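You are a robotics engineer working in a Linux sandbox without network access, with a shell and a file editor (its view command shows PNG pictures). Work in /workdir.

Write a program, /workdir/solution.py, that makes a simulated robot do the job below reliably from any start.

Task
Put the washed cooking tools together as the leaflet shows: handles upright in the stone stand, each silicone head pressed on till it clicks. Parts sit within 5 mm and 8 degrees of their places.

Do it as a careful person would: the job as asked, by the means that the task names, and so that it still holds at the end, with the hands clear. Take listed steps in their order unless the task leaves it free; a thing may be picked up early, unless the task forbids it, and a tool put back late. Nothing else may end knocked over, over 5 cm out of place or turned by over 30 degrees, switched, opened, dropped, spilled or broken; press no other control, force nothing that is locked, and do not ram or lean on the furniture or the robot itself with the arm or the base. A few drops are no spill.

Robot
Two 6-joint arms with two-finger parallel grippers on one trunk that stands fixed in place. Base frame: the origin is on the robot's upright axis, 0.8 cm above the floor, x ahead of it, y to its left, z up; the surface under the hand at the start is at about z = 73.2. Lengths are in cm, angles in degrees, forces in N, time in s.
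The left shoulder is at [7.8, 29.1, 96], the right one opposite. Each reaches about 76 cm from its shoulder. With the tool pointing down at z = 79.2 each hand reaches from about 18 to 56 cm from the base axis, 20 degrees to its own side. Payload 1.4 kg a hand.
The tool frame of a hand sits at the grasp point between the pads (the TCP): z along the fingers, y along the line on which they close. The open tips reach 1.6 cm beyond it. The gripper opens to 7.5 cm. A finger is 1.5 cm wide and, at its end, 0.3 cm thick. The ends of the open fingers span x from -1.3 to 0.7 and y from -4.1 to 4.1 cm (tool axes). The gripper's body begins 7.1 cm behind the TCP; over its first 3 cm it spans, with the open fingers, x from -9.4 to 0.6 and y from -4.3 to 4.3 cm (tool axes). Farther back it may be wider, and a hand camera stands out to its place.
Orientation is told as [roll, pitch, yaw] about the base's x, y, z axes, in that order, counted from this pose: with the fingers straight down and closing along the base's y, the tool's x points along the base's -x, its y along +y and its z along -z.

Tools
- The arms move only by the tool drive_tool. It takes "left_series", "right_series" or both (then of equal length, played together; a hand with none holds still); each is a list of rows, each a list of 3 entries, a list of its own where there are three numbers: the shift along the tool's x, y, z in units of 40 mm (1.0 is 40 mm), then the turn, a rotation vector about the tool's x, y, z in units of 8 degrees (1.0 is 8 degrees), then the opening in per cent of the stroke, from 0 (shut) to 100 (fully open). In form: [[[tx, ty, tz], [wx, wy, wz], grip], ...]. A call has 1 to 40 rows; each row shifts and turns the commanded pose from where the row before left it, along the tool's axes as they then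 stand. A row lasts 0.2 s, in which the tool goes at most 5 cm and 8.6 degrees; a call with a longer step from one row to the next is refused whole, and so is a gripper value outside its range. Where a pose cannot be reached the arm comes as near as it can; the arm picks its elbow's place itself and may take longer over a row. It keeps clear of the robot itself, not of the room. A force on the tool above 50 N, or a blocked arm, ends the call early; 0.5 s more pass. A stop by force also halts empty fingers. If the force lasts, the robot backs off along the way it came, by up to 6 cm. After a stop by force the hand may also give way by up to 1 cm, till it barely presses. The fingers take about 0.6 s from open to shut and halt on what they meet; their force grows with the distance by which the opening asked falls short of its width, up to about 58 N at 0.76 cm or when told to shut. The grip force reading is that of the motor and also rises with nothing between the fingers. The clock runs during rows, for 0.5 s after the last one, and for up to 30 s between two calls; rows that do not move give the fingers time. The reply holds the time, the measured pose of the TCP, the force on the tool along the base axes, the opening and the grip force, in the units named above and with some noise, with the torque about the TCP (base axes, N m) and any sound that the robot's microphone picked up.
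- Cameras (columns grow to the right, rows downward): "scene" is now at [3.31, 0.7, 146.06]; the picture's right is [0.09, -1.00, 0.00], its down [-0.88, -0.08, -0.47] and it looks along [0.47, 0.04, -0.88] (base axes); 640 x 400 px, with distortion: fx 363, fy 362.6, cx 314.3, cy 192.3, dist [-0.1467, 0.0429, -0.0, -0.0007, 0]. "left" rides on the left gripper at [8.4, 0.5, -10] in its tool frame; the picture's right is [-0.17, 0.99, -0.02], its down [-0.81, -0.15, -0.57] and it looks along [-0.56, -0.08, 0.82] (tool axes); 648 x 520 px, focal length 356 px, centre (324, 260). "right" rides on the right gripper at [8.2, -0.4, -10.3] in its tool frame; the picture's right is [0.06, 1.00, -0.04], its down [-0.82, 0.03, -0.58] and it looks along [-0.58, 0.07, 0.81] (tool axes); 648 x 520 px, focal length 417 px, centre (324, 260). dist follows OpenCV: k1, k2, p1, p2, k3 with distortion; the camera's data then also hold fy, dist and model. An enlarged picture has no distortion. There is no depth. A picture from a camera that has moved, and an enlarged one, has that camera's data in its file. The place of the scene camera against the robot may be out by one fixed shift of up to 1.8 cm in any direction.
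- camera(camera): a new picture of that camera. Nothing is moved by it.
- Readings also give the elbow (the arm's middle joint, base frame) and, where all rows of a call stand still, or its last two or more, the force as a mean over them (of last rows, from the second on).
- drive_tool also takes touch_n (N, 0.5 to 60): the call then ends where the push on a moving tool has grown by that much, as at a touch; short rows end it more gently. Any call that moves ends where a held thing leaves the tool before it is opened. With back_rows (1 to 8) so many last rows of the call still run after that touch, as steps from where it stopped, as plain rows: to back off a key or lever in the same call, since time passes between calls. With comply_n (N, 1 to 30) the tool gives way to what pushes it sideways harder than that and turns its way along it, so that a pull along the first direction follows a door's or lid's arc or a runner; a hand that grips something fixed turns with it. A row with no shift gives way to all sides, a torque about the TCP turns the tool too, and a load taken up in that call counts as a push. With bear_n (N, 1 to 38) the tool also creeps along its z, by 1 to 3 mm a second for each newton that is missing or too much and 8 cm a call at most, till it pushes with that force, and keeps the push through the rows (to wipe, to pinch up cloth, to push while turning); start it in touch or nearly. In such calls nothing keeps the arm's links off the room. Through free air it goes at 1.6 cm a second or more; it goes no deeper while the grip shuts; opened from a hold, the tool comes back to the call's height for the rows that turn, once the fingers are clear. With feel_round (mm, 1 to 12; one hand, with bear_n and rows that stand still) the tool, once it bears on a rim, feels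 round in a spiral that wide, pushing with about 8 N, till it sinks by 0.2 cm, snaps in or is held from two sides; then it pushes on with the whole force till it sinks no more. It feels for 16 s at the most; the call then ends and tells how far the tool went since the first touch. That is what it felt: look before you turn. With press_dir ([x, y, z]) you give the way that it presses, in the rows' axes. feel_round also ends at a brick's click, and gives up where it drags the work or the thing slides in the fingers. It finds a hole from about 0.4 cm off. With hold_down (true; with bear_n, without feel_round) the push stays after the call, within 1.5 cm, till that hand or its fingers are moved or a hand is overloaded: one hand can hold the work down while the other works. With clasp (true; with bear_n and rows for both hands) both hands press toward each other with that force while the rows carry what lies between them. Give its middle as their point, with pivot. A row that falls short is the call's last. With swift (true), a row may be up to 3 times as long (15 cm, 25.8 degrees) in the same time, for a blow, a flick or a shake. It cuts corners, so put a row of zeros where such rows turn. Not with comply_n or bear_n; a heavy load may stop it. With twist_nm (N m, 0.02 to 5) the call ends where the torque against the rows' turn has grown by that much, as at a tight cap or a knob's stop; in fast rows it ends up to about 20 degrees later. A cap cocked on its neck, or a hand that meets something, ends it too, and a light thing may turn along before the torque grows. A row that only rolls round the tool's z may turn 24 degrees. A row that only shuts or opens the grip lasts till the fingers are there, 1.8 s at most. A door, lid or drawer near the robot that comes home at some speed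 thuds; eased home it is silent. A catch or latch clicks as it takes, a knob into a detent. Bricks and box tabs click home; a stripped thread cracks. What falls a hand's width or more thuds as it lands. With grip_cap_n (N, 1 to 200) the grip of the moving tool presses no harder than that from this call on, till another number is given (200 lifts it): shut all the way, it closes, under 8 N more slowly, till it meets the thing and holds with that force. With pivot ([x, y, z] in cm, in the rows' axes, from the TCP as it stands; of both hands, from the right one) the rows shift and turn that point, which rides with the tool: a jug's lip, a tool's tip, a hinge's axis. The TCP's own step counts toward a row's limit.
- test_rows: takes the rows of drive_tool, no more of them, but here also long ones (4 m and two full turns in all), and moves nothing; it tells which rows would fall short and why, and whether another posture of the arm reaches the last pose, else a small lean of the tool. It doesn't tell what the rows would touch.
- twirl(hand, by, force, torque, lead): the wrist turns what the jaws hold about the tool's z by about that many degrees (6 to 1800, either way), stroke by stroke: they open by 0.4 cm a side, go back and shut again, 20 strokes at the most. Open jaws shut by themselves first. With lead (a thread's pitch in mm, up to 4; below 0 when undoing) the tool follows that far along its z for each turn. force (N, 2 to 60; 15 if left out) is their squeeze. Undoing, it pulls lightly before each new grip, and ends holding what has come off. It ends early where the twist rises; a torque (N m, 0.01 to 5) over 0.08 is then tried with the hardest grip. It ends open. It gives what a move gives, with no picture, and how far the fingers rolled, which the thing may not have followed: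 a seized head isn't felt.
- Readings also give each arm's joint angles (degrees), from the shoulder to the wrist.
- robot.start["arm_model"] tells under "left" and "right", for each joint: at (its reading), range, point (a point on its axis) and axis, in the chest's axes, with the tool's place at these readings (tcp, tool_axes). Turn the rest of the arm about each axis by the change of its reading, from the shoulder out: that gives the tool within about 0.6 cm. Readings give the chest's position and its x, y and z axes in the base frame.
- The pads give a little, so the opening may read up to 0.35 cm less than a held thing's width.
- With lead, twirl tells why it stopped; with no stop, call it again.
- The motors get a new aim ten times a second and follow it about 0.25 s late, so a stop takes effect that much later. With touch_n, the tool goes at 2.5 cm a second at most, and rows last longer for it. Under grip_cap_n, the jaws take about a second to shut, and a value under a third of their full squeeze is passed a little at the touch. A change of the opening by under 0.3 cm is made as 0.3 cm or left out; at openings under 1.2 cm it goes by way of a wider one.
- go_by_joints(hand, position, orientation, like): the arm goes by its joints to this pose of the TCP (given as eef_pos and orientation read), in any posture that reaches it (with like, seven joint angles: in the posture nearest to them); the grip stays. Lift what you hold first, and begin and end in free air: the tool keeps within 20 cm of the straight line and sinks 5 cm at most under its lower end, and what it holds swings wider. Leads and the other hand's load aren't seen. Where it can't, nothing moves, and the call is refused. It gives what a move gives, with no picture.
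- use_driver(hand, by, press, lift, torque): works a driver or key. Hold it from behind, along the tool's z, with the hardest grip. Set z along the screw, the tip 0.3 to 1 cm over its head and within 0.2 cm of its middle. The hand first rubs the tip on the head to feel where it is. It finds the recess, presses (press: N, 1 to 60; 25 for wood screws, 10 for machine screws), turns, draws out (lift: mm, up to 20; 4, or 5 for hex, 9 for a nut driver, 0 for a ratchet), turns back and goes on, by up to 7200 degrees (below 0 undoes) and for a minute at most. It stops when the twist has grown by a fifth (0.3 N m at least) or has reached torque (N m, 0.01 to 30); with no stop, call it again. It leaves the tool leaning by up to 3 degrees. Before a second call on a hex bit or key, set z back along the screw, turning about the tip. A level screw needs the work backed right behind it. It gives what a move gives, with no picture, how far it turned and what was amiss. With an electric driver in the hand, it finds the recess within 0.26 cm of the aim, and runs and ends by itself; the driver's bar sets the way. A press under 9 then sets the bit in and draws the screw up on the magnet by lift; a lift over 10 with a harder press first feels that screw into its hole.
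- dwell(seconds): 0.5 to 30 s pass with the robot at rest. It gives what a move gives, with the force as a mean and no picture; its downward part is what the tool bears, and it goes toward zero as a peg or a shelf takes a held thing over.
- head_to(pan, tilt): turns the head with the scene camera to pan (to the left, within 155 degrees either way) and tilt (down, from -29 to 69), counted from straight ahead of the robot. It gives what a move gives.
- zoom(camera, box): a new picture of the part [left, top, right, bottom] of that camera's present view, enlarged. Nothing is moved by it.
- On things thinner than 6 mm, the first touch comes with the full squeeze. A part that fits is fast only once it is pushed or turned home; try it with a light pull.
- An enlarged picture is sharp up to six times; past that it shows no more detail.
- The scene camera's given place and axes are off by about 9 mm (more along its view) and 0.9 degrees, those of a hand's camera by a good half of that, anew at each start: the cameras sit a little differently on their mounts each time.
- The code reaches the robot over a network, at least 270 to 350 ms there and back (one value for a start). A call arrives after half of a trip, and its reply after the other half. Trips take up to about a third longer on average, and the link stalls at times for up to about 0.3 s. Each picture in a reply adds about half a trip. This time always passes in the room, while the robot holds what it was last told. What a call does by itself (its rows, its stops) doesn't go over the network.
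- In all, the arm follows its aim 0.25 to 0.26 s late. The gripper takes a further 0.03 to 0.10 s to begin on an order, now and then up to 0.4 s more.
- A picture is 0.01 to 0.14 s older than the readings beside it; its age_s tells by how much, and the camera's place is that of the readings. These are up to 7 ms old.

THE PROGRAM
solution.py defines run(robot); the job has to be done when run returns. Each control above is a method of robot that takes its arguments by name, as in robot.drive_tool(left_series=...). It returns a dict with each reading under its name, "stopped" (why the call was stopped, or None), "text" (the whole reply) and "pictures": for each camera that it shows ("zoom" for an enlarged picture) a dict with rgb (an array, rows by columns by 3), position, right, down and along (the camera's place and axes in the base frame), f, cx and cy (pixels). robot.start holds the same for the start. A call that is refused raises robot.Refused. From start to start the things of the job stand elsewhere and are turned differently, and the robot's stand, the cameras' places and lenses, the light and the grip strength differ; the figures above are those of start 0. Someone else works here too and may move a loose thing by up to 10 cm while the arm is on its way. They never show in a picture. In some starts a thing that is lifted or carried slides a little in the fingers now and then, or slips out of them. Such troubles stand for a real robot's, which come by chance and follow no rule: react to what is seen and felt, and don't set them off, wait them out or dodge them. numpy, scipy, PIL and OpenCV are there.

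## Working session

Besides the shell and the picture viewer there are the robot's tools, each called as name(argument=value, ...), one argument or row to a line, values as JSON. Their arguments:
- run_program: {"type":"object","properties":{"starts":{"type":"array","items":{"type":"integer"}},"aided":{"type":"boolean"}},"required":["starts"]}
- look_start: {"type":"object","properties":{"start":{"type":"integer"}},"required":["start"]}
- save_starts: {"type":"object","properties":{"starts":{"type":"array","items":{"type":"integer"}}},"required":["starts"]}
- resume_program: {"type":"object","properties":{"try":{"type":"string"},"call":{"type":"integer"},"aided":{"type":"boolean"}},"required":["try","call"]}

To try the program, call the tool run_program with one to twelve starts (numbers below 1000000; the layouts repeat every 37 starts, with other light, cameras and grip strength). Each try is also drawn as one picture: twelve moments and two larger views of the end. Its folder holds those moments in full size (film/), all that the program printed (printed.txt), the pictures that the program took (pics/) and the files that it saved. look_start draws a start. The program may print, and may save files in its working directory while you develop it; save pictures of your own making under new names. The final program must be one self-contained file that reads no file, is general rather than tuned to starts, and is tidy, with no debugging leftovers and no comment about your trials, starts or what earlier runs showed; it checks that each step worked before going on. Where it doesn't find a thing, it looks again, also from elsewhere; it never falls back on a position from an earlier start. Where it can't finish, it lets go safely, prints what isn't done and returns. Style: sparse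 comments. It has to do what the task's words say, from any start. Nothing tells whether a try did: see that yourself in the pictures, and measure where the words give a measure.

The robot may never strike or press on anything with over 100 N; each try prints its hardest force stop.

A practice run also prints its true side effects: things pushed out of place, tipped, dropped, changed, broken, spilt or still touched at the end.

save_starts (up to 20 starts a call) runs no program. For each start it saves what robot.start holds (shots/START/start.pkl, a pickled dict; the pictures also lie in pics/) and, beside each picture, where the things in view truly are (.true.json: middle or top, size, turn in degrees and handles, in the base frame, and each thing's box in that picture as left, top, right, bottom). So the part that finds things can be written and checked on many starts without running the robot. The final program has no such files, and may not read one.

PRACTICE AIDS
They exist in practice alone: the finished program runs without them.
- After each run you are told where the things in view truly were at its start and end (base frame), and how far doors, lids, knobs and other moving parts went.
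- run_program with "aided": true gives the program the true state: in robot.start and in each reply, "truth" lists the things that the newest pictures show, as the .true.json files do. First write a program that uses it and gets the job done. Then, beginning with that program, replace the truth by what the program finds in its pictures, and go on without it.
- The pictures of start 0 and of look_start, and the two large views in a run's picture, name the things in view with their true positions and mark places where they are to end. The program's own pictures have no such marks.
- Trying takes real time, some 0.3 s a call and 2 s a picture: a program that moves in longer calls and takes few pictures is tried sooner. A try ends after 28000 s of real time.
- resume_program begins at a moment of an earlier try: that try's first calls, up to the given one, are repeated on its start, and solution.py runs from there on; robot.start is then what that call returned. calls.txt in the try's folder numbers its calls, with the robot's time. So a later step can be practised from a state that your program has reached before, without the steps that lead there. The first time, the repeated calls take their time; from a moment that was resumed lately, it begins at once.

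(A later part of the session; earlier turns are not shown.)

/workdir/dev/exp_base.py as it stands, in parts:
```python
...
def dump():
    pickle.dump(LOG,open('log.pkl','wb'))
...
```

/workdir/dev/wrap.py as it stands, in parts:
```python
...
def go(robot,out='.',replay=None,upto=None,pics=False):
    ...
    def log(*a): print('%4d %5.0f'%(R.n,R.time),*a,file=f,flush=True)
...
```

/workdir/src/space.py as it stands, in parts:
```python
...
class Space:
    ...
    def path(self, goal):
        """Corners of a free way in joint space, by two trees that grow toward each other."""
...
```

```bash
cd /workdir && cat src/scout.py src/job.py
```

```text
from route import *

# ---- Keeping track of things ----

TILES = [(46, 2), (43, 40), (43, -34)]
XS, YS = range(26, 75, 12), range(-54, 67, 12)


class Scout:
    def __init__(self, rig):
        self.rig, self.world, self.moved = rig, rig.world, []

    def middle(self, name):
        return self.world.place(name)[:3, 3]

    def tour(self, hand, targets, count, floor=13.0):
        """Pictures of some points by a hand's camera, from unlike sides and in unlike postures."""
        world, stops = self.world, []

        def cost(q, lines):
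            fresh = np.min([norm(unit(lines) - side).clip(0, 0.8) + 0.02 * norm((q - p) * SWING).clip(0, 55)
                            for p, side in stops] + [np.full(len(q), 2.0)], 0)
            way = norm((q - world.joints[hand]) * SWING)
            return 0.04 * norm(lines) + 3 * (unit(lines)[:, 2] + 0.72).clip(0) + 0.013 * way - fresh

        views = []
        for _ in range(count):
            q = viewpoint(world, hand, targets, 24, cost, floor)
            if q is not None:
                self.rig.travel(hand, q, floor)
                stops.append((q, unit(targets.mean(0) - self.rig.lens(hand)[:3, 3])))
                views.append(self.rig.look(hand))
        return views

    def overviews(self):
        """Sets of pictures of the whole table: from the head, from the hands, from the head turned another way."""
        for pan, tilt, ahead in ((4, 53, 0), (-4, 48, 12)):
            self.rig.park(floor=13)
            self.rig.turn_head(pan, tilt)
            yield [self.rig.look("scene", (x + ahead, y, TABLE_GUESS + 2), 20) for x, y in TILES]
            for hand, side in SIDE.items():
                self.rig.park(floor=13)
                yield [view for y in (8, 36) for view in self.tour(hand, grid([45 + ahead], [side * y], TABLE_GUESS + 8), 1, 20)]

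    def find_stand(self):
        world = self.world
        for views in self.overviews():
            if "stand" in world.holder:
                old = world.place("stand")
                places = grid(old[0, 3] + [-6, 6], old[1, 3] + [-6, 6], old[2, 3])
                turns, cm = turn(UP, np.arange(-60, 61, 3)) @ old[:3, :3], [0.8, 0.8, 0.05]
                guesses = distinct(scan(world, views, "stand", turns, places, 8), 6)
            else:
                guesses, cm = [T for view in views for T in stand_guesses(world, view)], 1.5
            if best_fit(world, views, "stand", guesses, cm, [0.05, 0.05, 2], 0.5) and measure(world, views, "stand", 0.5):
                return views
        raise Trouble("the stand is not in sight")

    def find_leaflet(self):
        """Gives a picture that shows the leaflet."""
        for side in (0, 20, -20):
            view = self.rig.look("scene", self.middle("stand") + [27, side, 9], 32)
            if view and spot_leaflet(self.world, view) and measure(self.world, [view], "leaflet", 0.45):
                return view
        raise Trouble("the leaflet is not in sight")

    def find_parts(self, names):
        world = self.world
        for views in self.overviews():
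            for name in names:
                world.holder.pop(name, None)
            for _, alike in itertools.groupby(names, lambda name: SHAPES[name].colour):
                spot_parts(world, views, list(alike), XS, YS)
            rough = [name for name in names if name in world.holder]
            while rough:
                group = [name for name in rough if norm(self.middle(name) - self.middle(rough[0])) < 25]
                rough, points = [name for name in rough if name not in group], np.array([self.middle(n) for n in group])
                hand = "left" if points[:, 1].mean() > 0 else "right"
                self.rig.park(OTHER[hand], floor=13)
                close = views + self.tour(hand, points, 3)
                for name in group:
                    pin_down(world, close, name)
                if "board" not in world.holder and any(name in HEADS for name in group):
                    spot_board(world, close, points.mean(0))
            names = [name for name in names if name not in world.holder]
            if not names:
                return

    def survey(self):
        """Finds everything, learns the arms' errors on the stand, and gives what the leaflet says."""
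        world, rig = self.world, self.rig
        for hand in SIDE:
            measure(world, [rig.plain[hand]], hand, 0.5)
        balance_white(world, self.find_stand()[0])
        plan = read_leaflet(world, self.find_leaflet())
        for hand in SIDE:
            for view in self.tour(hand, apply(world.place("stand"), SHAPES["stand"].holes), 5):
                if measure(world, [view], "stand", 0.55):
                    balance_white(world, view)
            rig.park(hand, floor=13)
        self.find_parts(PARTS)
        return plan

    def catch_up(self):
        """Finds again what was missed at its place."""
        if "stand" in self.moved:
            self.find_stand()
        if "leaflet" in self.moved:
            self.rig.park()
            self.find_leaflet()
        if "board" in self.moved:
            spot_board(self.world, next(self.overviews()), self.middle("board"))
        parts, self.moved = [name for name in PARTS if name in self.moved], []
        if parts:
            self.find_parts(parts)

    def miss(self, *names):
        self.moved += names
        raise Trouble("not where it was: " + ", ".join(names))

    def loosen(self, name, amount=1.0):
        """Allows for what a thing may have done since it was last seen: slide, rock in its seat or slip in the hand."""
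        world = self.world
        if world.holder[name] in SIDE:
            covariance = spread([0.25, 0.02, 0.25], [0.5, 3, 0.5], inv(world.value[name]))
        elif world.holder[name]:
            covariance = spread([0.02, 0.02, 0], 0.7, shift(foot(world, name)))
        else:
            covariance = spread(0.15, 1.5) if name in PARTS else spread([0.2, 0.2, 0], [0, 0, 0.8])
        world.blur(name, covariance * amount ** 2)

    def confirm(self, views, name, amount=0.3, least=0.65):
        """Measures a thing again; false if it should show in the views and does not."""
        for more, needed in ((amount, 0.8), (1.5, 0.75), (4, least)):
            trial = copy.deepcopy(self.world.P)
            self.loosen(name, more)
            fit = Fit(self.world, views, name)
            if fit.quality >= needed:
                fit.accept()
                return True
            self.world.P = trial
            if fit.count < 45:
                return True
        return False

    def review(self, views, point, radius):
        """Checks the things that lie free near a point."""
        world = self.world
        near = [name for name, holder in world.holder.items()
                if not holder and box_gaps(np.append(point, radius)[None], world.boxes([name]))[0] < 0]
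        gone = [name for name in near if not self.confirm(views, name, least=0.55 if name in PARTS else 0.45)]
        if gone:
            self.miss(*gone)

    def watch(self, hand, targets, across, shun=None):
        """Brings a hand's camera to see some points from the side, square to a direction."""
        def cost(q, lines):
            way = norm((q - self.world.joints[hand]) * SWING)
            steep = (-unit(lines)[:, 2] - 0.55).clip(0)
            return 0.035 * norm(lines) + 1.5 * (unit(lines) @ unit(across)) ** 2 + 2.5 * steep + 0.002 * way

        q = viewpoint(self.world, hand, targets, 20, cost, shun=shun)
        if q is not None:
            self.rig.travel(hand, q)

    def check_hold(self, name, amount=1.0, point=None):
        """Measures a part in the hand with all three cameras, and gives their pictures."""
        world, rig = self.world, self.rig
        hand, point = world.holder[name], self.middle(name) if point is None else point
        views = [rig.look(hand)] + rig.looks(["scene", OTHER[hand]], point, 12)
        if not self.confirm(views, name, amount, 0.7):
            self.search_hand(name)
            raise Trouble(f"{name} has slid in the fingers")
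        return views

    def search_hand(self, name):
        world, rig = self.world, self.rig
        hand, held = world.holder[name], world.value[name]
        T, closing = world.place(hand), abs(held[1, :3])
        rig.park(OTHER[hand])
        for across in (T[:3, 2], T[:3, 0]):
            self.watch(OTHER[hand], np.array([self.middle(name), T[:3, 3] + 2 * T[:3, 2]]), across)
            views = [rig.look(hand)] + rig.looks(["scene", OTHER[hand]], T[:3, 3], 16)
            guesses = [T @ pose(turn(LEFT, angle)) @ held @ shift(UP * slide)
                       for angle in range(-90, 91, 15) for slide in (-1.5, 0, 1.5)]
            if best_fit(world, views, name, guesses, 0.7 - 0.5 * closing, 5 + 3 * closing, 0.6):
                measure(world, views, name, 0.55)
                world.hand_to(name, hand)
                return
from scout import *

# ---- The job ----

HOVER = 2.5
SEATED = 0.3
HARDEST_PUSH = {"handle": 8.0, "head": 40.0}
TRIES = 8


class Job:
    def __init__(self, robot):
        self.world = World(robot.start)
        self.rig = Rig(robot, self.world)
        self.scout = Scout(self.rig)
        self.hole, self.done, self.shunned, self.grasp = {}, [], [], None

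    def base(self, name):
        return "stand" if name in HANDLES else next(h for h in HANDLES if self.hole[h] == self.hole[name])

    def socket(self, name):
        """The seated part's pose on its base."""
        top = SHAPES["stand"].holes[self.hole[name]] if name in HANDLES else UP * SHAPES[HANDLES[0]].length / 2
        return shift(top * self.world.scale - foot(self.world, name) - UP * overlap(self.world, name))

    def seat(self, name):
        return self.world.place(self.base(name)) @ self.socket(name)

    def offset(self, name):
        """Where the part's lower end is, from its seated place."""
        end = foot(self.world, name)
        return apply(inv(self.seat(name)) @ self.world.place(name), end) - end

    def route(self, name, world=None):
        """Cost, hand and grasp for taking a part up."""
        for ease, shunned in ((0, self.shunned), (1, self.shunned), (1, ())):
            route = Router(world or self.world, name, self.seat(name), ease).first_grasp(shunned)
            if route:
                return route[0] + 3 * ease, *route[1:]
        return 50.0, None, None

    def actual_grasp(self, name):
        return Grasp(self.world, name, inv(self.world.value[name]), self.grasp.cost)

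    def take(self, hand, name, grasp, check):
        """Closes in on a part, checking it on the way, and grips it."""
        world, rig = self.world, self.rig

        def behind(cm):
            return world.place(name) @ grasp.pose @ shift(-UP * cm)

        rig.travel(hand, world.reach(hand, behind(BACK_OFF)))
        rig.grip[hand] = grasp.opening
        for here, there in ((BACK_OFF, 2.5), (2.5, 0)):
            check()
            if apart(world.place(hand), behind(here))[0] > 0.45:
                rig.glide(hand, behind(here))
            rig.settle(hand, behind(there), within=0.12 + 0.1 * there)
        self.shunned.append(grasp.pose)
        rig.fingers(hand, grasp.width + 0.4)
        rig.fingers(hand, 0)
        if not max(grasp.width - 0.8, 0.04) < world.opening[hand] < grasp.width + 0.5:
            self.release(hand, grasp.opening)
            raise Trouble(f"the grip on {name} did not take")
        world.put(name, inv(grasp.pose), [0.1, 0.05, 0.1], 2, hand, grasp.pose)
        self.grasp = grasp

    def release(self, hand, opening):
        self.rig.fingers(hand, opening)
        self.rig.glide(hand, self.world.place(hand) @ shift(-UP * BACK_OFF))

    def pick(self, name):
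        world, rig, scout = self.world, self.rig, self.scout
        middle = scout.middle(name)
        rig.park()
        scout.review(rig.looks(["scene"], middle, 20), middle, 18)
        _, hand, grasp = self.route(name)
        if not grasp:
            raise Trouble(f"no way to take {name} to its seat")
        rig.fingers(hand, grasp.opening)
        self.take(hand, name, grasp, lambda: scout.review([rig.look(hand)] + rig.looks(["scene"], middle, 14), middle, 3))
        rig.glide(hand, shift(UP * 6) @ world.place(hand))
        scout.check_hold(name)

    def pass_on(self, name):
        """Hands the part over if its route asks for that; tells whether it did."""
        world, rig = self.world, self.rig
        giver, given = world.holder[name], self.actual_grasp(name)
        for ease, swaps in itertools.product((0, 1), (1, 2)):
            cost, swap = Router(world, name, self.seat(name), ease).onward(giver, given, swaps)
            if np.isfinite(cost):
                break
        else:
            self.put_down(name)
            raise Trouble(f"{name} could not be brought to its seat as it was held")
        if swap:
            taker, (spot, taken) = OTHER[giver], swap
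            rig.park(taker)
            rig.travel(giver, world.reach(giver, spot @ given.pose))
            rig.fingers(taker, taken.opening)
            self.take(taker, name, taken, lambda: self.scout.check_hold(name))
            self.release(giver, given.opening)
            self.scout.check_hold(name)
        return bool(swap)

    def put_down(self, name):
        world, rig = self.world, self.rig
        hand, grasp = world.holder[name], self.actual_grasp(name)
        rig.park(OTHER[hand])
        T = Router(world, name, self.seat(name)).resting(hand, grasp)
        rig.travel(hand, world.reach(hand, shift(UP * 6) @ T))
        rig.settle(hand, T)
        world.hand_to(name, None)
        self.scout.moved.append(name)
        self.release(hand, grasp.opening)

    def observe(self, name, amount):
        """Measures a held part against its base."""
        entry = apply(self.seat(name), foot(self.world, name) + UP * overlap(self.world, name))
        views = self.scout.check_hold(name, amount, entry + UP)
        if not self.scout.confirm(views, "stand", amount, 0.5):
            self.scout.miss("stand")
        if name in HEADS:
            self.scout.confirm(views, self.base(name), amount)
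        self.note(name)
        return self.offset(name)

    def enter(self, name):
        """Lines the held part up over its seat and leads it a little way in."""
        world, rig, scout = self.world, self.rig, self.scout
        hand, depth, end = world.holder[name], overlap(world, name), foot(world, name)
        rig.park(OTHER[hand])
        scout.review(rig.looks(["scene"], scout.middle("stand") + 5 * AHEAD, 24), self.seat(name)[:3, 3], 25)
        router, grasp = Router(world, name, self.seat(name), 1), self.actual_grasp(name)
        facing = inv(self.seat(name)) @ min(router.seats, key=lambda seat: router.seating(hand, grasp, seat))
        play = 0.16 if name in HANDLES else 0.07

        def above(height):
            return self.seat(name) @ shift(UP * (depth + height)) @ facing @ inv(world.value[name])

        rig.travel(hand, world.reach(hand, above(HOVER)))
        entry = apply(self.seat(name), end + UP * depth)
        sweep = world.reach(hand, np.array([above(HOVER), above(-depth), above(-depth) @ shift(-UP * BACK_OFF)]))
        shun = world.spheres(hand, sweep, world.gripper(hand)).reshape(-1, 4)
        targets = entry + np.outer([-1.5, 0, 1, 2.5] if name in HEADS else [0.1, 1, 3], UP)
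        scout.watch(OTHER[hand], targets, (entry - rig.lens(hand)[:3, 3]) * [1, 1, 0], shun)
        for _ in range(3):
            self.observe(name, 1)
            if not np.isfinite(Router(world, name, self.seat(name), 1.5).seating(hand, self.actual_grasp(name), self.seat(name) @ facing)):
                raise Trouble(f"{name} has slid in the fingers")
            for _ in range(4):
                rig.settle(hand, above(0.5), apply(world.value[name], end), 0.15)
                before = self.offset(name)
                doubt = world.doubt(name, self.base(name), entry)
                if norm(doubt) > 0.6 * play:
                    scout.watch(OTHER[hand], targets, doubt, shun)
                news = self.observe(name, 0.15) - before
                if norm(news) < 2 * play and norm(world.doubt(name, self.base(name), entry)) < 0.6 * play:
                    break
            wanted, point = rig.readings(hand, above(0.2)), apply(world.value[name], end)
            for _ in range(6):
                if norm(rig.astray(hand, wanted, point)[0] * [1, 1, 0.4]) > play:
                    rig.steer(hand, wanted, point)
            for _ in range(5):
                rig.steer(hand, wanted, point, down=0.22)
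            if self.observe(name, 1)[2] < depth - 0.4 and norm(self.offset(name)[:2]) < 0.6:
                return
            rig.glide(hand, shift(UP * 1.5) @ world.place(hand))
        raise Trouble(f"{name} did not go in")

    def press(self, name):
        """Takes an entered part straight down until it is seen to be home, and lets go of it."""
        world, rig, scout = self.world, self.rig, self.scout
        hand, point, left = world.holder[name], apply(world.value[name], foot(world, name)), self.offset(name)[2]
        start, rest = world.joints[hand], world.place(hand)
        hardest = HARDEST_PUSH["handle" if name in HANDLES else "head"]
        try:
            if name in HANDLES:
                rig.glide(hand, shift(UP * (0.1 - left)) @ rest, 0.2)
                self.observe(name, 1)
            for _ in range(int(hardest / 4)):
                if self.offset(name)[2] < SEATED:
                    break
                for _ in range(4):
                    if rig.reply[hand + "_contact_force"][2] < hardest and norm(rig.astray(hand, start, point)[0][:2]) < 1:
                        rig.steer(hand, start, point, down=0.05, newtons=1.3 if name in HEADS else 0.5)
                world.blur((hand, "slack"), 4 * SLACK)
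                scout.confirm([rig.look(hand)] + rig.looks([OTHER[hand]], scout.middle(name), 11), name, 1)
                self.note(name)
        finally:
            self.let_go(name, ik(hand, shift(UP * (self.offset(name)[2] - left)) @ fk(hand, start)))

    def let_go(self, name, unloaded):
        world, rig, scout = self.world, self.rig, self.scout
        hand, base, grasp = world.holder[name], self.base(name), self.actual_grasp(name)
        height = np.clip(self.offset(name)[2], 0, overlap(world, name))
        rig.follow(hand, [unloaded], 0.3)
        world.put(name, self.socket(name) @ shift(UP * height), [0.03, 0.03, 0.25], 0.5, base, shift(foot(world, name)))
        self.release(hand, grasp.opening)
        views = [rig.look(hand)] + rig.looks(["scene", OTHER[hand]], scout.middle(name) - 3 * UP, 14)
        for thing in dict.fromkeys(("stand", base, name)):
            if not scout.confirm(views, thing, 1, 0.5):
                scout.miss(thing)
        self.note(name)

    def grip_again(self, name):
        """Takes hold of a part that sits short of home."""
        world, rig, scout = self.world, self.rig, self.scout
        router = Router(world, name, self.seat(name), 0.5)
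        options = [(router.seating(hand, grasp, router.seats[0]) + 2 * grasp.among(self.shunned), hand, grasp)
                   for hand in SIDE for grasp in router.grasps]
        cost, hand, grasp = min(options, key=lambda option: option[0])
        if not np.isfinite(cost):
            raise Trouble(f"{name} is out of reach")
        rig.park()
        rig.fingers(hand, grasp.opening)
        self.take(hand, name, grasp, lambda: scout.confirm([rig.look(hand)], name) or scout.miss(name))
        scout.watch(OTHER[hand], scout.middle(name) + np.outer([-5, -3, 0], UP), UP)
        self.observe(name, 1)

    def note(self, name):
        pass

    def withdraw(self):
        """Gets the hands out of whatever they were at."""
        world, rig = self.world, self.rig
        for hand in sorted(SIDE, key=lambda hand: bool(world.held(hand))):
            name = world.held(hand)
            if name:
                rig.fingers(hand, 0)
                if world.opening[hand] < 0.04:
                    del world.holder[name]
                    self.scout.moved.append(name)
            way = way_out(world, hand)
            if way is not None:
                rig.glide(hand, way)

    def assemble(self, name):
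        world, self.shunned = self.world, []
        for attempt in range(TRIES):
            try:
                if attempt:
                    self.withdraw()
                self.scout.moved += [name] * (name not in world.holder)
                self.scout.catch_up()
                if name not in world.holder:
                    break
                if world.holder[name] == self.base(name):
                    if self.offset(name)[2] < SEATED:
                        return
                    self.grip_again(name)
                else:
                    if not world.holder[name]:
                        self.pick(name)
                    if all(self.pass_on(name) for _ in range(4)):
                        continue
                    self.enter(name)
                self.press(name)
                if self.offset(name)[2] < SEATED:
                    return
            except Trouble as trouble:
                print(f"{name}: {trouble}")
        raise Trouble(f"{name} could not be fitted")

    def row_cost(self, steps, row):
        """What it costs to fit the heads in this order along the stand."""
        trial, total = copy.deepcopy(self.world), 0.0
        self.hole.update(zip(row, range(4)))
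        for name in steps:
            if name in trial.holder:
                total += self.route(name, trial)[0]
                trial.put(name, self.seat(name), 0.1, 0.1)
        return total

    def work(self):
        world = self.world
        steps, row = self.scout.survey()
        for hole in range(4)[::-1 if world.place("stand")[0, 0] > 0 else 1]:
            loose, self.shunned = [name for name in HANDLES if name not in self.done], []
            self.hole.update(dict.fromkeys(loose, hole))
            name = min(loose, key=lambda name: self.route(name)[0] if name in world.holder else np.inf)
            self.assemble(name)
            self.done.append(name)
        self.shunned = []
        if self.row_cost(steps, row[::-1]) < self.row_cost(steps, row) + 2 * world.place("stand")[1, 0]:
            self.hole.update(zip(row[::-1], range(4)))
        for name in steps:
            self.assemble(name)
            self.done.append(name)
        self.rig.park()
```

```bash
cd /workdir && cat dev/wrap.py dev/ed.py dev/sol_dev.py dev/mock1.py dev/harness.py dev/dbg.py dev/mont.py dev/lowfits.py; ls runs | tail -30
```

```text
"""Dev wrapper: logs every call, traces the job, draws the fits."""
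import sys,time,traceback,os
sys.path[:0]=['/workdir/src','/workdir/dev']
import numpy as np,cv2
import job,find,world as W,rig as RG
from job import *
from harness import Logged,End
from dbg import draw,mont
from mock1 import desc
def go(robot,out='.',replay=None,upto=None,pics=False):
    R=Logged(robot,replay,upto);f=open(out+'/trace.txt','w');J=job.Job(R);w=J.world;t0=time.time()
    def log(*a): print('%4d %5.0f'%(R.n,R.time),*a,file=f,flush=True)
    F0=Fit.__init__;A0=Fit.accept
    def init(fit,world,views,name,*a):
        F0(fit,world,views,name,*a)
        if world is not w: return
        log('   fit',name,' '.join('%s%d:%.2f'%(s.view.camera[0],len(s.points),q) for s,q in zip(fit.sights,fit.qualities)),'S%.0f'%fit.surprise)
        if pics and fit.sights:
            os.makedirs(out+'/fits',exist_ok=True);cv2.imwrite(out+'/fits/%04d_%s.jpg'%(R.n,name.replace(' ','')),mont([draw(v,fit.sights,'%d %s'%(R.n,v.camera)) for v in views],min(3,len(views)),560))
    Fit.__init__=init
    T0=Trouble.__init__
    Trouble.__init__=lambda s,m:(T0(s,m),log('TROUBLE',m))[0]
    def traced(cls,n):
        g=getattr(cls,n)
        def h(s,*a,**k):
            if n=='take':
                log('TAKE',a[0],a[1],desc(w,a[1],a[2]));r=g(s,*a,**k);log('GRIP width %.2f read %.2f force %.0f'%(a[2].width,w.opening[a[0]],s.rig.reply[a[0]+'_gripper_force']));return r
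            if n=='check_hold':
                r=g(s,*a,**k);D=w.value[a[0]]@J.grasp.pose;log('  HOLD',D[:3,3],np.degrees(rotvec(D)).round(1));return r
            log(n.upper(),*[x for x in a if isinstance(x,(str,list,tuple))]);return g(s,*a,**k)
        setattr(cls,n,h)
    for n in ('pick','take','pass_on','enter','put_down','press','let_go','grip_again','withdraw','survey','find_parts','find_stand','search_hand','watch','check_hold'):
        traced(job.Job if hasattr(job.Job,n) else Scout,n)
    d0=RG.Rig.drive;known=set(R.start)
    def drive(s,hand,joints,**o):
        try: return d0(s,hand,joints,**o)
        finally:
            r=s.reply;ex={k:v for k,v in r.items() if k not in known and 'allow a turn' not in k and k!='truth' and 'mean' not in k}
            log('      .',hand[0],len(joints),np.round(r[hand+'_eef_pos'],1),'lag',s.aim[hand]-w.joints[hand],'F',r[hand+'_contact_force'],'g',r[hand+'_gripper_width'],ex or '',r['stopped'] or '')
    RG.Rig.drive=drive
    def note(s,name):
        D=inv(s.seat(name))@w.place(name);D=D@pose(turn(UP,180*(D[0,0]<0)));log('  MISS',name,s.offset(name),np.degrees(rotvec(D)).round(1),'doubt %.3f'%norm(w.doubt(name,s.base(name),apply(w.place(name),foot(w,name)))))
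    job.Job.note=note
    try: J.work()
    except End as e: log('END',e)
    except Exception: log(traceback.format_exc());print(traceback.format_exc()[-300:])
    print('calls',R.n,'pics',R.pics,'robot',R.time,'real',round(time.time()-t0),'cpu',round(time.process_time()))
    return J
if __name__=='__main__':
    d=sys.argv[1];os.makedirs('/workdir/view/rp',exist_ok=True);os.system('rm -rf /workdir/view/rp/fits')
    J=go(None,'/workdir/view/rp',f'/workdir/runs/{d}/log.pkl',int(sys.argv[2]) if len(sys.argv)>2 else None,True)
def sub(path,a,b):
    path='/workdir/'+path;s=open(path).read();assert s.count(a)==1,(path,a,s.count(a));open(path,'w').write(s.replace(a,b))
def cut(path,a,b,new):
    path='/workdir/'+path;s=open(path).read();i=s.index(a);j=s.index(b,i) if b else len(s);open(path,'w').write(s[:i]+new+s[j:])
import sys;sys.path[:0]=['/workdir/dev']
import wrap
def run(robot): wrap.go(robot,pics=True)
from dbg import *
from route import *
import json
def mock(s):
    d=pickle.load(open(f'shots/{s}/start.pkl','rb'));w=World(d);th={}
    for c in ['scene','left','right']:
        for t in json.load(open(f'shots/{s}/pics/000_{c}.true.json'))['things']: th[(t['name'],tuple(t['centre']))]=t
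    th=list(th.values());S=[t for t in th if 'stand' in t['name']][0];k=S['size'][0]/30;w.value['scale'][0]=k
    w.put('stand',pose(turn(UP,S['yaw']%180-180),S['centre'][:2]+[S['foot_top_z'][1]]),.1,.1);hs=iter(HANDLES)
    w.put('leaflet',pose(turn(UP,-90),[max(68,S['centre'][0]+abs(np.cos(np.radians(S['yaw'])))*15+13),S['centre'][1],w.table+13.2]),.1,.1)
    for t in th:
        n=t['name'].split()[0];T=pose(turn(UP,t['yaw'])@turn(AHEAD,t['tilt']),t['centre'])
        if n=='pegged': w.put('board',pose(T[:3,:3],t['centre'][:2]+[w.table+1.2*k]),.1,.1)
        if n=='beech': w.put(next(hs),pose(turn(UP,t['yaw'])@turn(AHEAD,-90),t['centre']),.1,.1)
        if n in HEADS: w.put(n,T,.1,.1)
    w.joints=dict(PARKED);return w
def seat(w,name,i):
    k=w.scale;h=(SHAPES[HANDLES[0]].length/2-HOLE_DEPTH) if name in HANDLES else SHAPES[HANDLES[0]].length-HOLE_DEPTH-TENON+SHAPES[name].length/2
    return w.place('stand')@shift((SHAPES['stand'].holes[i]+UP*h)*k)
def desc(w,n,g):
    T=g.pose;return '%s%.1f/%.0f%s'%('wt'[int(abs(T[1,1])>.7)],apply(T,[-.3,0,.3])[2]/w.scale+SHAPES[n].length/2,np.degrees(np.arccos(np.clip(-T[2,2],-1,1))),'du'[int(T[2,0]>0)])
if __name__=='__main__':
  for s in sys.argv[1:]:
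    w=mock(s);H=apply(w.place('stand'),SHAPES['stand'].holes);order=[0,1,2,3][::1 if H[0,0]>H[3,0] else -1];o=[];t=time.time()
    for name,i in zip(HANDLES+HEADS,order*2):
        if name not in w.holder: o.append('-');continue
        for ease in (0,1):
            r=Router(w,name,seat(w,name,i),ease);f=r.first_grasp()
            if f: break
        if not f: o.append('%s FAIL(%d,%s)'%(name[:3],len(r.picks()),[sum(np.isfinite([r.ending(h,g) for g in r.grasps])) for h in SIDE]))
        else:
            c,h,g=f;txt='%s%s %.1f %s:%s'%(name[:1],'!'*ease,c,h[0].upper(),desc(w,name,g))
            while True:
                c,nx=r.onward(h,g,1)
                if not np.isfinite(c): c,nx=r.onward(h,g,2)
                if nx is None: break
                h=OTHER[h];g=nx[1];txt+='>'+desc(w,name,g)
            o.append(txt)
        w.put(name,seat(w,name,i),.1,.1)
    print(s,'%.0fs'%(time.time()-t),' | '.join(o),flush=True)
"""Logging / replay wrapper."""
import pickle,time,os,sys,cv2,numpy as np,traceback
def load(path):
    out=[]
    with open(path,'rb') as f:
        while True:
            try: out.append(pickle.load(f))
            except Exception: return out
def unpack(r):
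    if 'pictures' not in r: return r
    r=dict(r);r['pictures']={c:dict(p,rgb=cv2.imdecode(p['rgb'],1)) for c,p in r['pictures'].items()};return r
def pack(r):
    if 'pictures' not in r: return r
    r=dict(r);r['pictures']={c:dict(p,rgb=cv2.imencode('.png',np.ascontiguousarray(p['rgb']))[1]) for c,p in r['pictures'].items()};return r
class End(BaseException): pass
class Refused(Exception): pass
class Logged:
    def __init__(s,robot=None,replay=None,upto=None,out='log.pkl'):
        s.robot=robot;s.old=load(replay) if replay else [];s.n=0;s.warned=False
        if upto is not None: s.old=s.old[:upto+1]
        s.Refused=robot.Refused if robot else Refused
        s.f=open(out,'wb') if robot else None
        s.start=unpack(s.old[0][2]) if s.old else robot.start
        s.truth={};s.last=s.start;s.save('start',{},s.start);s.t0=time.time();s.pics=0
    def save(s,name,k,r):
        if s.f: pickle.dump((name,k,pack(r)),s.f);s.f.flush()
        if 'time_s' in r: s.time=r['time_s']
        if r.get('truth'): s.truth=r['truth']
    def __getattr__(s,name):
        def call(**k):
            s.n+=1;s.pics+=name in('camera','zoom')
            if s.n<len(s.old):
                n,k0,r=s.old[s.n]
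                if n!=name or list(k)!=list(k0) or k.get('camera')!=k0.get('camera'): raise End(f'diverged at {s.n}: {name} {list(k)} vs {n} {list(k0)}')
                r=unpack(r)
            elif s.robot is None: raise End('end of log')
            else: r=getattr(s.robot,name)(**k)
            s.save(name,k,r);s.last=r
            return r
        return call
import sys,pickle,time
sys.path[:0]=['/workdir/src','/workdir/dev']
import numpy as np, cv2
from mont import mont
np.set_printoptions(precision=2,suppress=True,linewidth=170)
def draw(view,sights,text=''):
    im=np.ascontiguousarray(np.uint8(view.rgb)[...,::-1])
    for s in sights:
        if s.view is not view: continue
        g=getattr(s,'good',np.zeros(len(s.pixels)))
        if len(g)!=len(s.pixels): g=np.zeros(len(s.pixels))
        for p,k in zip(s.pixels,g): cv2.circle(im,tuple(np.int32(p*16).tolist()),20,(0,255,0) if k>.5 else (0,0,255),-1,cv2.LINE_AA,4)
    cv2.putText(im,text,(5,22),0,.7,(0,0,0),4);cv2.putText(im,text,(5,22),0,.7,(255,255,255),2)
    return im
import cv2,numpy as np,sys
def mont(ims,cols,w=None):
    ims=[cv2.imread(i) if isinstance(i,str) else i for i in ims]
    if w: ims=[cv2.resize(i,(w,int(i.shape[0]*w/i.shape[1])),interpolation=cv2.INTER_AREA) for i in ims]
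    H=max(i.shape[0] for i in ims);W=max(i.shape[1] for i in ims)
    rows=(len(ims)+cols-1)//cols
    o=np.zeros((rows*H,cols*W,3),np.uint8)
    for k,i in enumerate(ims):
        o[k//cols*H:k//cols*H+i.shape[0],k%cols*W:k%cols*W+i.shape[1]]=i
    return o
if __name__=='__main__':
    cv2.imwrite(sys.argv[1],mont(sys.argv[4:],int(sys.argv[2]),int(sys.argv[3]) or None))
import sys,re
lim=float(sys.argv[1])
for d in sys.argv[2:]:
    n=0;o=[]
    for l in open(d+'/trace.txt'):
        if ' fit ' not in l: continue
        n+=1;q=[(int(a),float(b)) for a,b in re.findall(r'[lrs](\d+):([\d.]+)',l)];S=int(re.findall(r'S(\d+)',l)[0])
        if any(b<lim for a,b in q) or S>60: o.append(' '.join(l.split()[:1]+l.split()[3:]))
    print(d,n,len(o),' | '.join(o[:25]))
005_start0
005_start1
005_start2
006_start0
007_start0
007_start1
008_start0
009_start0
010_start0
010_start1
010_start2
010_start3
010_start4
010_start5
010_start6
010_start7
010_start8
010_start9
011_start0
011_start1
011_start3
012_start0
013_start0
013_start1
014_start0
015_start0
016_start0
016_start1
016_start3
016_start4
```

```bash
cd /workdir && ls runs/016_start0 && cat runs/016_start0/printed.txt && grep -v '      \. ' runs/016_start0/trace.txt | grep -v ' fit ' | cut -c1-150 | sed -n 1,400p | awk 'NR>60' | head -170
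```

```text
calls.txt
film
film.png
fits
log.pkl
pics
printed.txt
solution.py
trace.txt
handle 1: not where it was: stand
pink: the grip on pink did not take
pink: pink has slid in the fingers
pink: the grip on pink did not take
pink: pink has slid in the fingers
green: the left arm was stopped: stopped in row 25 (left hand): the force on the tool passed its limit at 62 N (the readings are from after the stop); the commanded pose is now the measured one
green: the left arm was stopped: stopped in row 7 (left hand): the force on the tool passed its limit at 53 N (the readings are from after the stop); the commanded pose is now the measured one
green: not where it was: yellow, blue
green: not where it was: green
green: the left arm was stopped: stopped in row 4 (left hand): the arm was blocked (forearm on something outside); the commanded pose is now the measured one
green: not where it was: green, yellow
green: the right arm was stopped: stopped in row 3 (right hand): the force on the tool passed its limit at 53 N (the readings are from after the stop); the commanded pose is now the measured one
green: not where it was: green
/wrap.py", line 44, in go
    try: J.work()
         ~~~~~~^^
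  File "/workdir/src/job.py", line 288, in work
    self.assemble(name)
    ~~~~~~~~~~~~~^^^^^^
  File "/workdir/src/job.py", line 263, in assemble
    raise Trouble(f"{name} could not be fitted")
space.Trouble: green could not be fitted

calls 599 pics 268 robot 989.0 real 1397 cpu 87
 208   340 TAKE left handle 3 w15.0/90d
 219   355 GRIP width 1.98 read 1.85 force 58
 222   357   HOLD [-0.35 -0.06  0.41] [ 1.1 -1.8  0.4]
 222   357 PASS_ON handle 3
 222   357 ENTER handle 3
 224   364 WATCH right
 228   368   HOLD [-0.21  0.01  0.38] [ 4.4 -1.7  0.3]
 228   368   MISS handle 3 [-0.51 -1.04  4.59] [-2.1  1.5 -3.9] doubt 0.172
 230   372 WATCH right
 234   377   HOLD [-0.2  -0.    0.37] [ 2.8 -1.9  0.3]
 234   377   MISS handle 3 [0.21 0.06 4.15] [ 0.  -0.   1.6] doubt 0.093
 236   381 WATCH right
 240   386   HOLD [-0.22  0.    0.36] [ 2.6 -1.7  0.3]
 240   386   MISS handle 3 [ 0.04 -0.07  4.03] [-0.2  0.1 -0.3] doubt 0.094
 248   393   HOLD [-0.31  0.    0.37] [ 2.4 -1.1  0.2]
 248   393   MISS handle 3 [ 0.11 -0.11  3.05] [-0.8 -0.1 -0.1] doubt 0.106
 248   393 PRESS handle 3
 252   398   HOLD [-0.5   0.02  0.37] [ 2.8 -0.4  0.2]
 252   398   MISS handle 3 [ 0.15 -0.39  0.47] [-1.3 -0.3 -0.3] doubt 0.104
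 258   404   MISS handle 3 [-0.09  0.03  0.18] [-1.1 -0.  -0.5] doubt 0.222
 258   404 LET_GO handle 3
 264   410   MISS handle 3 [-0.04 -0.02  0.12] [-0.4 -0.1 -0.2] doubt 0.034
 264   410 PICK handle 1
 268   423 TAKE left handle 1 w12.3/90d
 278   437 GRIP width 1.97 read 1.82 force 58
 281   439   HOLD [-0.09 -0.02  0.15] [ 0.1 -1.1 -0.5]
 281   439 PASS_ON handle 1
 281   439 ENTER handle 1
 283   450 WATCH right
 287   454   HOLD [-0.32  0.01  0.43] [ 2.7 -1.5 -0.4]
 287   454 TROUBLE not where it was: stand
 287   454 WITHDRAW
 288   457 FIND_STAND
 295   468 PASS_ON handle 1
 297   476 TAKE right handle 1 w14.6/45d
 301   481   HOLD [-0.3   0.01  0.21] [ 2.4 -0.8 -0.5]
 306   487   HOLD [-0.32  0.02  0.23] [ 2.1 -0.9 -0.5]
 310   494 GRIP width 1.97 read 1.85 force 58
 315   499   HOLD [-0.13  0.   -0.04] [ 0.  -0.1  0.1]
 315   499 PASS_ON handle 1
 315   499 ENTER handle 1
 318   511 WATCH left
 322   516   HOLD [ 0.03 -0.02 -0.11] [-0.8 -0.4 -0.5]
 322   516   MISS handle 1 [ 0.36 -0.82  5.31] [-0.7 -0.6  1.3] doubt 0.049
 328   525 WATCH left
 332   531   HOLD [ 0.03 -0.01 -0.13] [-0.6 -0.3 -0.4]
 332   531   MISS handle 1 [-0.19 -0.05  3.91] [-0.2  0.3  0.4] doubt 0.060
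 342   540   HOLD [ 0.   -0.01 -0.11] [-0.8 -0.5 -0.6]
 342   540   MISS handle 1 [-0.26  0.04  2.7 ] [-0.3 -0.1  0.2] doubt 0.078
 342   540 PRESS handle 1
 346   544   HOLD [-0.03 -0.01 -0.11] [-1.1  0.2 -0.9]
 346   544   MISS handle 1 [ 0.03 -0.04  0.12] [-0.6 -0.2  0.9] doubt 0.081
 346   544 LET_GO handle 1
 352   551   MISS handle 1 [ 0.01 -0.    0.1 ] [-0.3 -0.1 -0. ] doubt 0.035
 352   551 PICK pink
 356   569 TAKE right pink t7.7/0d
 368   585 GRIP width 0.61 read 0.31 force 58
 371   587   HOLD [ 0.01 -0.04  0.25] [1.1 0.1 0.6]
 371   587 PASS_ON pink
 373   594 TAKE left pink w5.9/90d
 377   599   HOLD [ 0.03 -0.07  0.04] [1.2 0.3 0.7]
 383   605   HOLD [-0.   -0.08  0.06] [1.3 0.5 1.1]
 390   618 TROUBLE the grip on pink did not take
 390   618 WITHDRAW
 391   620 PASS_ON pink
 394   628 TAKE left pink w5.9/90d
 398   634   HOLD [-0.06 -0.06  0.16] [1.3 0.9 0.6]
 404   640 SEARCH_HAND pink
 405   647 WATCH left
 409   652 TROUBLE pink has slid in the fingers
 409   652 WITHDRAW
 410   658 PASS_ON pink
 413   666 TAKE left pink w5.9/90d
 417   671   HOLD [ 0.06 -0.05  0.04] [1.9 0.6 0.1]
 422   676   HOLD [ 0.06 -0.05  0.05] [1.8 0.6 0.2]
 429   690 TROUBLE the grip on pink did not take
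 429   690 WITHDRAW
 430   691 PASS_ON pink
 433   700 TAKE left pink w5.9/90d
 437   704   HOLD [ 0.05 -0.05  0.1 ] [1.9 0.6 0.4]
 443   711   HOLD [ 0.04 -0.05  0.13] [1.9 0.8 0.4]
 450   722 GRIP width 5.98 read 5.38 force 52
 455   727 SEARCH_HAND pink
 456   733 WATCH right
 460   737 WATCH right
 464   745 TROUBLE pink has slid in the fingers
 464   745 WITHDRAW
 465   751 PASS_ON pink
 465   751 ENTER pink
 468   760 WATCH right
 472   766   HOLD [-0.15 -0.03  0.12] [0.  0.4 0. ]
 472   766   MISS pink [ 0.22 -0.73  4.42] [-2.   0.4  0.6] doubt 0.044
 475   772 WATCH right
 479   778   HOLD [-0.17 -0.03  0.1 ] [0.1 0.6 0. ]
 479   778   MISS pink [-0.15 -0.05  3.31] [-0.4  0.1  0.6] doubt 0.051
 481   782 WATCH right
 485   789   HOLD [-0.12 -0.03  0.07] [-0.3  0.8  0. ]
 485   789   MISS pink [-0.03 -0.09  3.37] [-0.7 -0.1 -0.6] doubt 0.035
 497   800   HOLD [-0.14 -0.02  0.06] [-0.5  0.8  0.1]
 497   800   MISS pink [-0.06  0.02  2.05] [ 0.3  0.3 -0.1] doubt 0.038
 497   800 PRESS pink
 503   807   MISS pink [-0.05 -0.03  1.82] [ 0.5  0.7 -0.1] doubt 0.158
 509   814   MISS pink [-0.17 -0.16  1.05] [-0.5  1.  -0.2] doubt 0.179
 515   820   MISS pink [-0.11  0.1   0.97] [ 0.2  1.4 -0. ] doubt 0.187
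 521   826   MISS pink [-0.01 -0.11 -0.01] [-1.2  1.  -0.3] doubt 0.191
 521   826 LET_GO pink
 527   835   MISS pink [-0.01 -0.03  0.06] [0.6 0.2 0.1] doubt 0.026
 527   835 PICK green
 531   850 TAKE left green t7.7/75d
 532   856 TROUBLE the left arm was stopped: stopped in row 25 (left hand): the force on the tool passed its limit at 62 N (the readings are from afte
 532   856 WITHDRAW
 532   856 PICK green
 535   864 TAKE left green t7.7/75d
 539   874 TROUBLE the left arm was stopped: stopped in row 7 (left hand): the force on the tool passed its limit at 53 N (the readings are from after
 539   874 WITHDRAW
 539   874 PICK green
 541   882 TROUBLE not where it was: yellow, blue
 541   882 WITHDRAW
 541   882 FIND_PARTS ['yellow', 'blue']
 553   901 PICK green
 556   911 TAKE left green t7.7/75d
 559   917 TROUBLE not where it was: green
 559   917 WITHDRAW
 559   917 FIND_PARTS ['green']
 560   920 TROUBLE the left arm was stopped: stopped in row 4 (left hand): the arm was blocked (forearm on something outside); the commanded pose is n
 560   920 WITHDRAW
 560   920 PICK green
 562   926 TROUBLE not where it was: green, yellow
 562   926 WITHDRAW
 562   926 FIND_PARTS ['green', 'yellow']
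 573   946 PICK green
 576   955 TAKE right green t6.7/15d
 589   974 TROUBLE the right arm was stopped: stopped in row 3 (right hand): the force on the tool passed its limit at 53 N (the readings are from aft
 589   974 WITHDRAW
 590   976 PICK green
 593   982 TAKE right green t6.7/15d
 599   989 TROUBLE not where it was: green
 599   989 TROUBLE green could not be fitted
 599   989 Traceback (most recent call last):
  File "/workdir/dev/wrap.py", line 44, in go
    try: J.work()
         ~~~~~~^^
  File "/workdir/src/job.py", line 288, in work
    self.assemble(name)
    ~~~~~~~~~~~~~^^^^^^
  File "/workdir/src/job.py", line 263, in assemble
    raise Trouble(f"{name} could not be fitted")
space.Trouble: green could not be fitted
```

View /workdir/runs/016_start0/film.png

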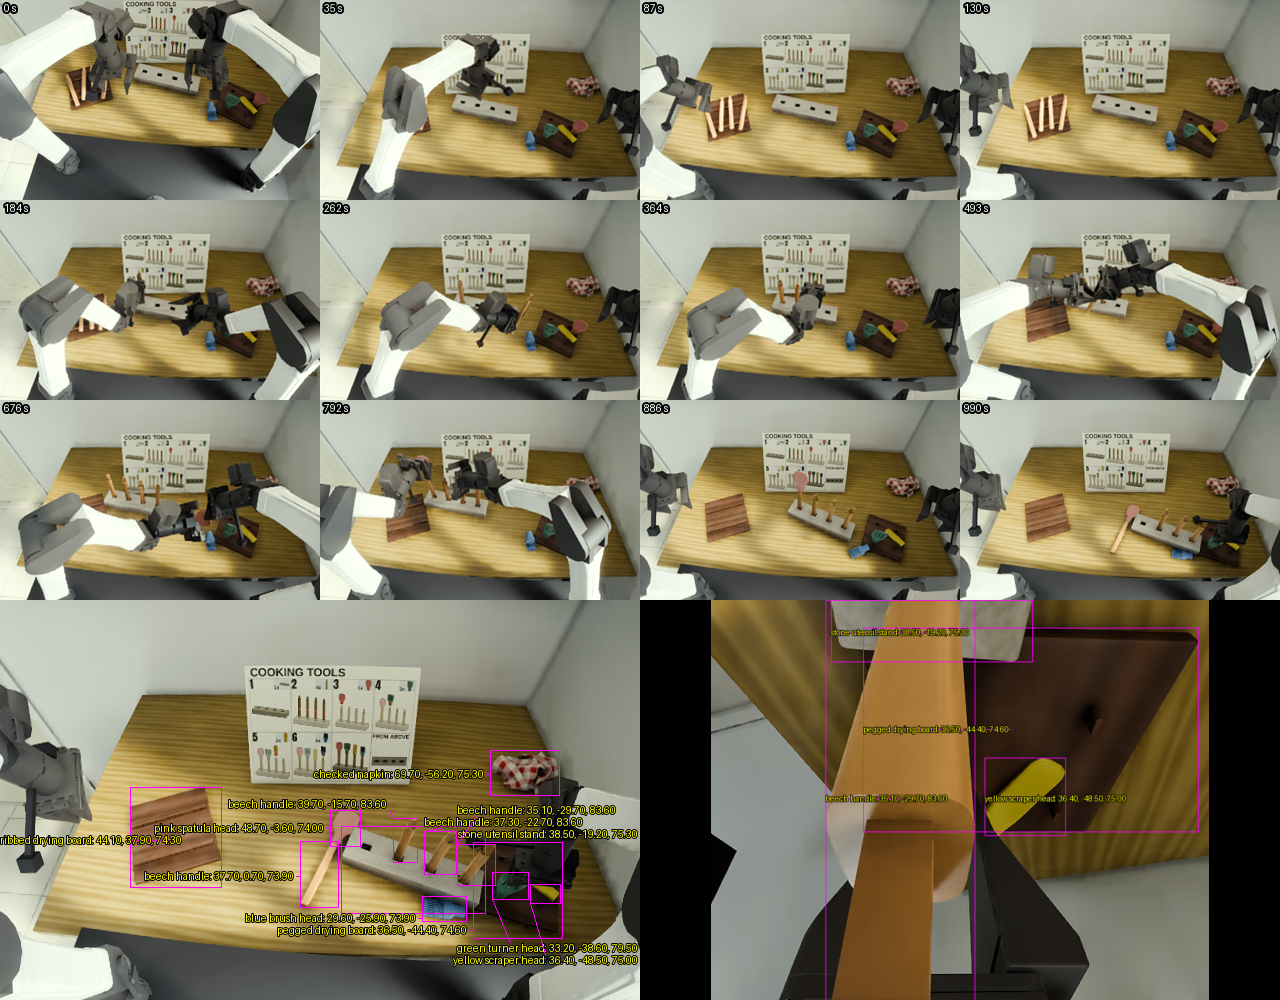

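```bash
cd /workdir && awk '$1>=526 && $1<=541' runs/016_start0/trace.txt | cut -c1-220; ls runs/016_start0/fits | awk '$0>"0526"' | head -20; ls runs/016_start0/film
```

```text
 527   835    fit stand s67:0.98 S5
 527   835    fit handle 2 l92:1.00 s39:0.96 r56:0.96 S26
 527   835    fit pink l155:0.96 s139:0.99 r138:0.98 S50
 527   835   MISS pink [-0.01 -0.03  0.06] [0.6 0.2 0.1] doubt 0.026
 527   835 PICK green
 528   841       . l 18 [30.9 42.1 99.8] lag [ 0.43  0.1  -0.58  0.54  0.35  0.4 ] F [1.8, 0.1, -1.8] g 7.49  
 529   847       . r 23 [ 31.2 -41.8 100.3] lag [-0.53 -0.29  0.93 -0.74 -0.02 -0.03] F [2.4, -1.5, 1.2] g 7.46  
 530   847    fit green s102:0.94 S2
 530   847    fit yellow s71:0.98 S0
 530   847    fit blue s88:0.98 S1
 530   847    fit board s152:0.99 S2
 531   850       . l 2 [30.9 42.1 99.9] lag [ 0.41  0.19 -0.41  0.29  0.25  0.38] F [0.4, 0.5, -2.1] g 2.03  
 531   850 TAKE left green t7.7/75d
 532   856 TROUBLE the left arm was stopped: stopped in row 25 (left hand): the force on the tool passed its limit at 62 N (the readings are from after the stop); the commanded pose is now the measured one
 532   856       . l 25 [ 46.3 -21.5  92.6] lag [0. 0. 0. 0. 0. 0.] F [-7.2, 5.8, 7.3] g 2.03 {'stops so far': '1, the hardest at 62 N', 'stopped in row 25 (left hand)': 'the force on the tool passed its limit at 62 N (t
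 532   856 WITHDRAW
 532   856 PICK green
 533   862       . l 27 [ 30.   41.7 102.1] lag [-1.8   1.1   3.87 -5.68 -3.94 -1.57] F [2.5, 0.3, 1.5] g 2.03 {'stops so far': '1, the hardest at 62 N'} 
 534   862    fit green s105:0.93 S2
 534   862    fit yellow s71:0.99 S0
 534   862    fit blue s85:0.98 S1
 534   862    fit board s152:0.99 S2
 535   864       . l 2 [ 30.   41.7 102.1] lag [ 0.02 -0.01  0.01  0.    0.01  0.02] F [2.4, 1.1, 2.0] g 2.03 {'stops so far': '1, the hardest at 62 N'} 
 535   864 TAKE left green t7.7/75d
 536   870       . l 25 [ 42.5 -23.3  89.1] lag [ 1.3   2.8   0.94  8.69  4.91 -4.45] F [4.5, 12.3, 31.3] g 1.98 {'stops so far': '1, the hardest at 62 N'} 
 538   870    fit green l129:0.60 s142:0.19 S36
 538   870    fit green l119:0.70 s146:0.29 S25
 538   870    fit green l128:0.53 s144:0.99 S27
 539   874 TROUBLE the left arm was stopped: stopped in row 7 (left hand): the force on the tool passed its limit at 53 N (the readings are from after the stop); the commanded pose is now the measured one
 539   874       . l 7 [ 41.3 -25.1  90.9] lag [0. 0. 0. 0. 0. 0.] F [0.3, 2.9, 10.5] g 2.0 {'stops so far': '2, the hardest at 62 N', 'stopped in row 7 (left hand)': 'the force on the tool passed its limit at 53 N (the 
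 539   874 WITHDRAW
 539   874 PICK green
 540   882       . l 34 [ 30.2  41.3 102.9] lag [-3.85  0.99  5.74 -7.28 -5.81 -2.37] F [2.6, 0.3, 2.0] g 2.03 {'the left wrist leant on something, up to 11 N': '', 'stops so far': '2, the hardest at 62 N'} 
 541   882    fit green s99:0.20 S27
 541   882    fit green s100:0.27 S9
 541   882    fit green s102:0.98 S15
 541   882    fit yellow s63:0.06 S0
 541   882    fit yellow s63:0.39 S22
 541   882    fit yellow s69:0.48 S6
 541   882    fit blue s87:0.18 S0
 541   882    fit blue s88:0.21 S2
 541   882    fit blue s86:0.22 S2
 541   882    fit board s150:0.25 S13
 541   882    fit board s152:0.44 S21
 541   882    fit board s166:0.91 S27
 541   882 TROUBLE not where it was: yellow, blue
 541   882 WITHDRAW
 541   882 FIND_PARTS ['yellow', 'blue']
0527_handle2.jpg
0527_pink.jpg
0527_stand.jpg
0530_blue.jpg
0530_board.jpg
0530_green.jpg
0530_yellow.jpg
0534_blue.jpg
0534_board.jpg
0534_green.jpg
0534_yellow.jpg
0538_green.jpg
0541_blue.jpg
0541_board.jpg
0541_green.jpg
0541_yellow.jpg
0553_blue.jpg
0553_yellow.jpg
0555_blue.jpg
0555_board.jpg
00_0s.png
01_35s.png
02_87s.png
03_130s.png
04_184s.png
05_262s.png
06_364s.png
07_493s.png
08_676s.png
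09_792s.png
10_886s.png
11_990s.png
```

View /workdir/runs/016_start0/fits/0538_green.jpg

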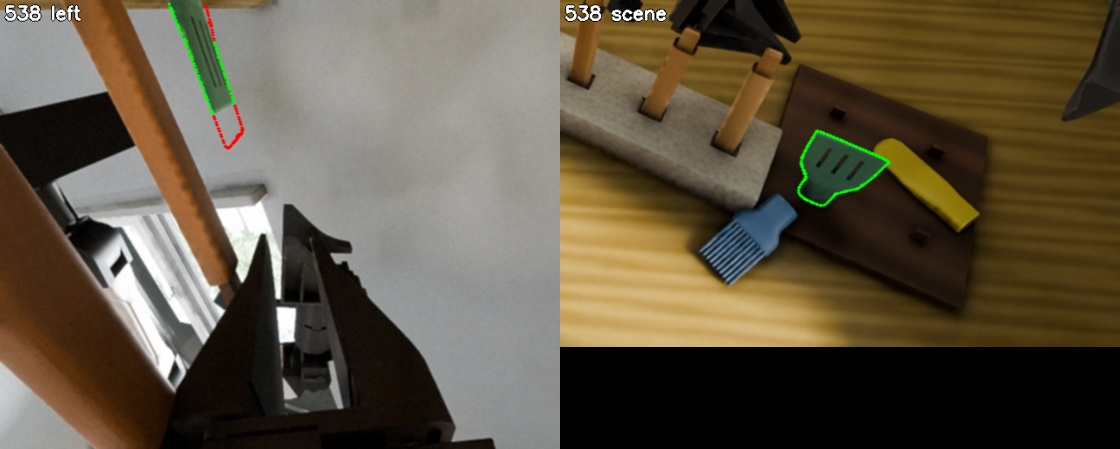

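```bash
cd /workdir && cat > dev/rp.py <<'E'
"""replay up to a call and pickle the job state"""
import sys,pickle
sys.path[:0]=['/workdir/src','/workdir/dev']
import wrap,os
def state(d,upto):
    os.makedirs('/workdir/view/rp',exist_ok=True)
    return wrap.go(None,'/workdir/view/rp',f'/workdir/runs/{d}/log.pkl',upto,False)
if __name__=='__main__':
    J=state(sys.argv[1],int(sys.argv[2]));pickle.dump((J.world,J.hole,J.rig.aim,J.grasp),open(f'/workdir/view/st_{sys.argv[1]}_{sys.argv[2]}.pkl','wb'))
E
export OMP_NUM_THREADS=1; time python dev/rp.py 016_start0 536
```

```text
handle 1: not where it was: stand
pink: the grip on pink did not take
pink: pink has slid in the fingers
pink: the grip on pink did not take
pink: pink has slid in the fingers
green: the left arm was stopped: stopped in row 25 (left hand): the force on the tool passed its limit at 62 N (the readings are from after the stop); the commanded pose is now the measured one
calls 537 pics 238 robot 870.4 real 63 cpu 64
real	1m3.603s
user	1m3.469s
sys	0m0.312s
```

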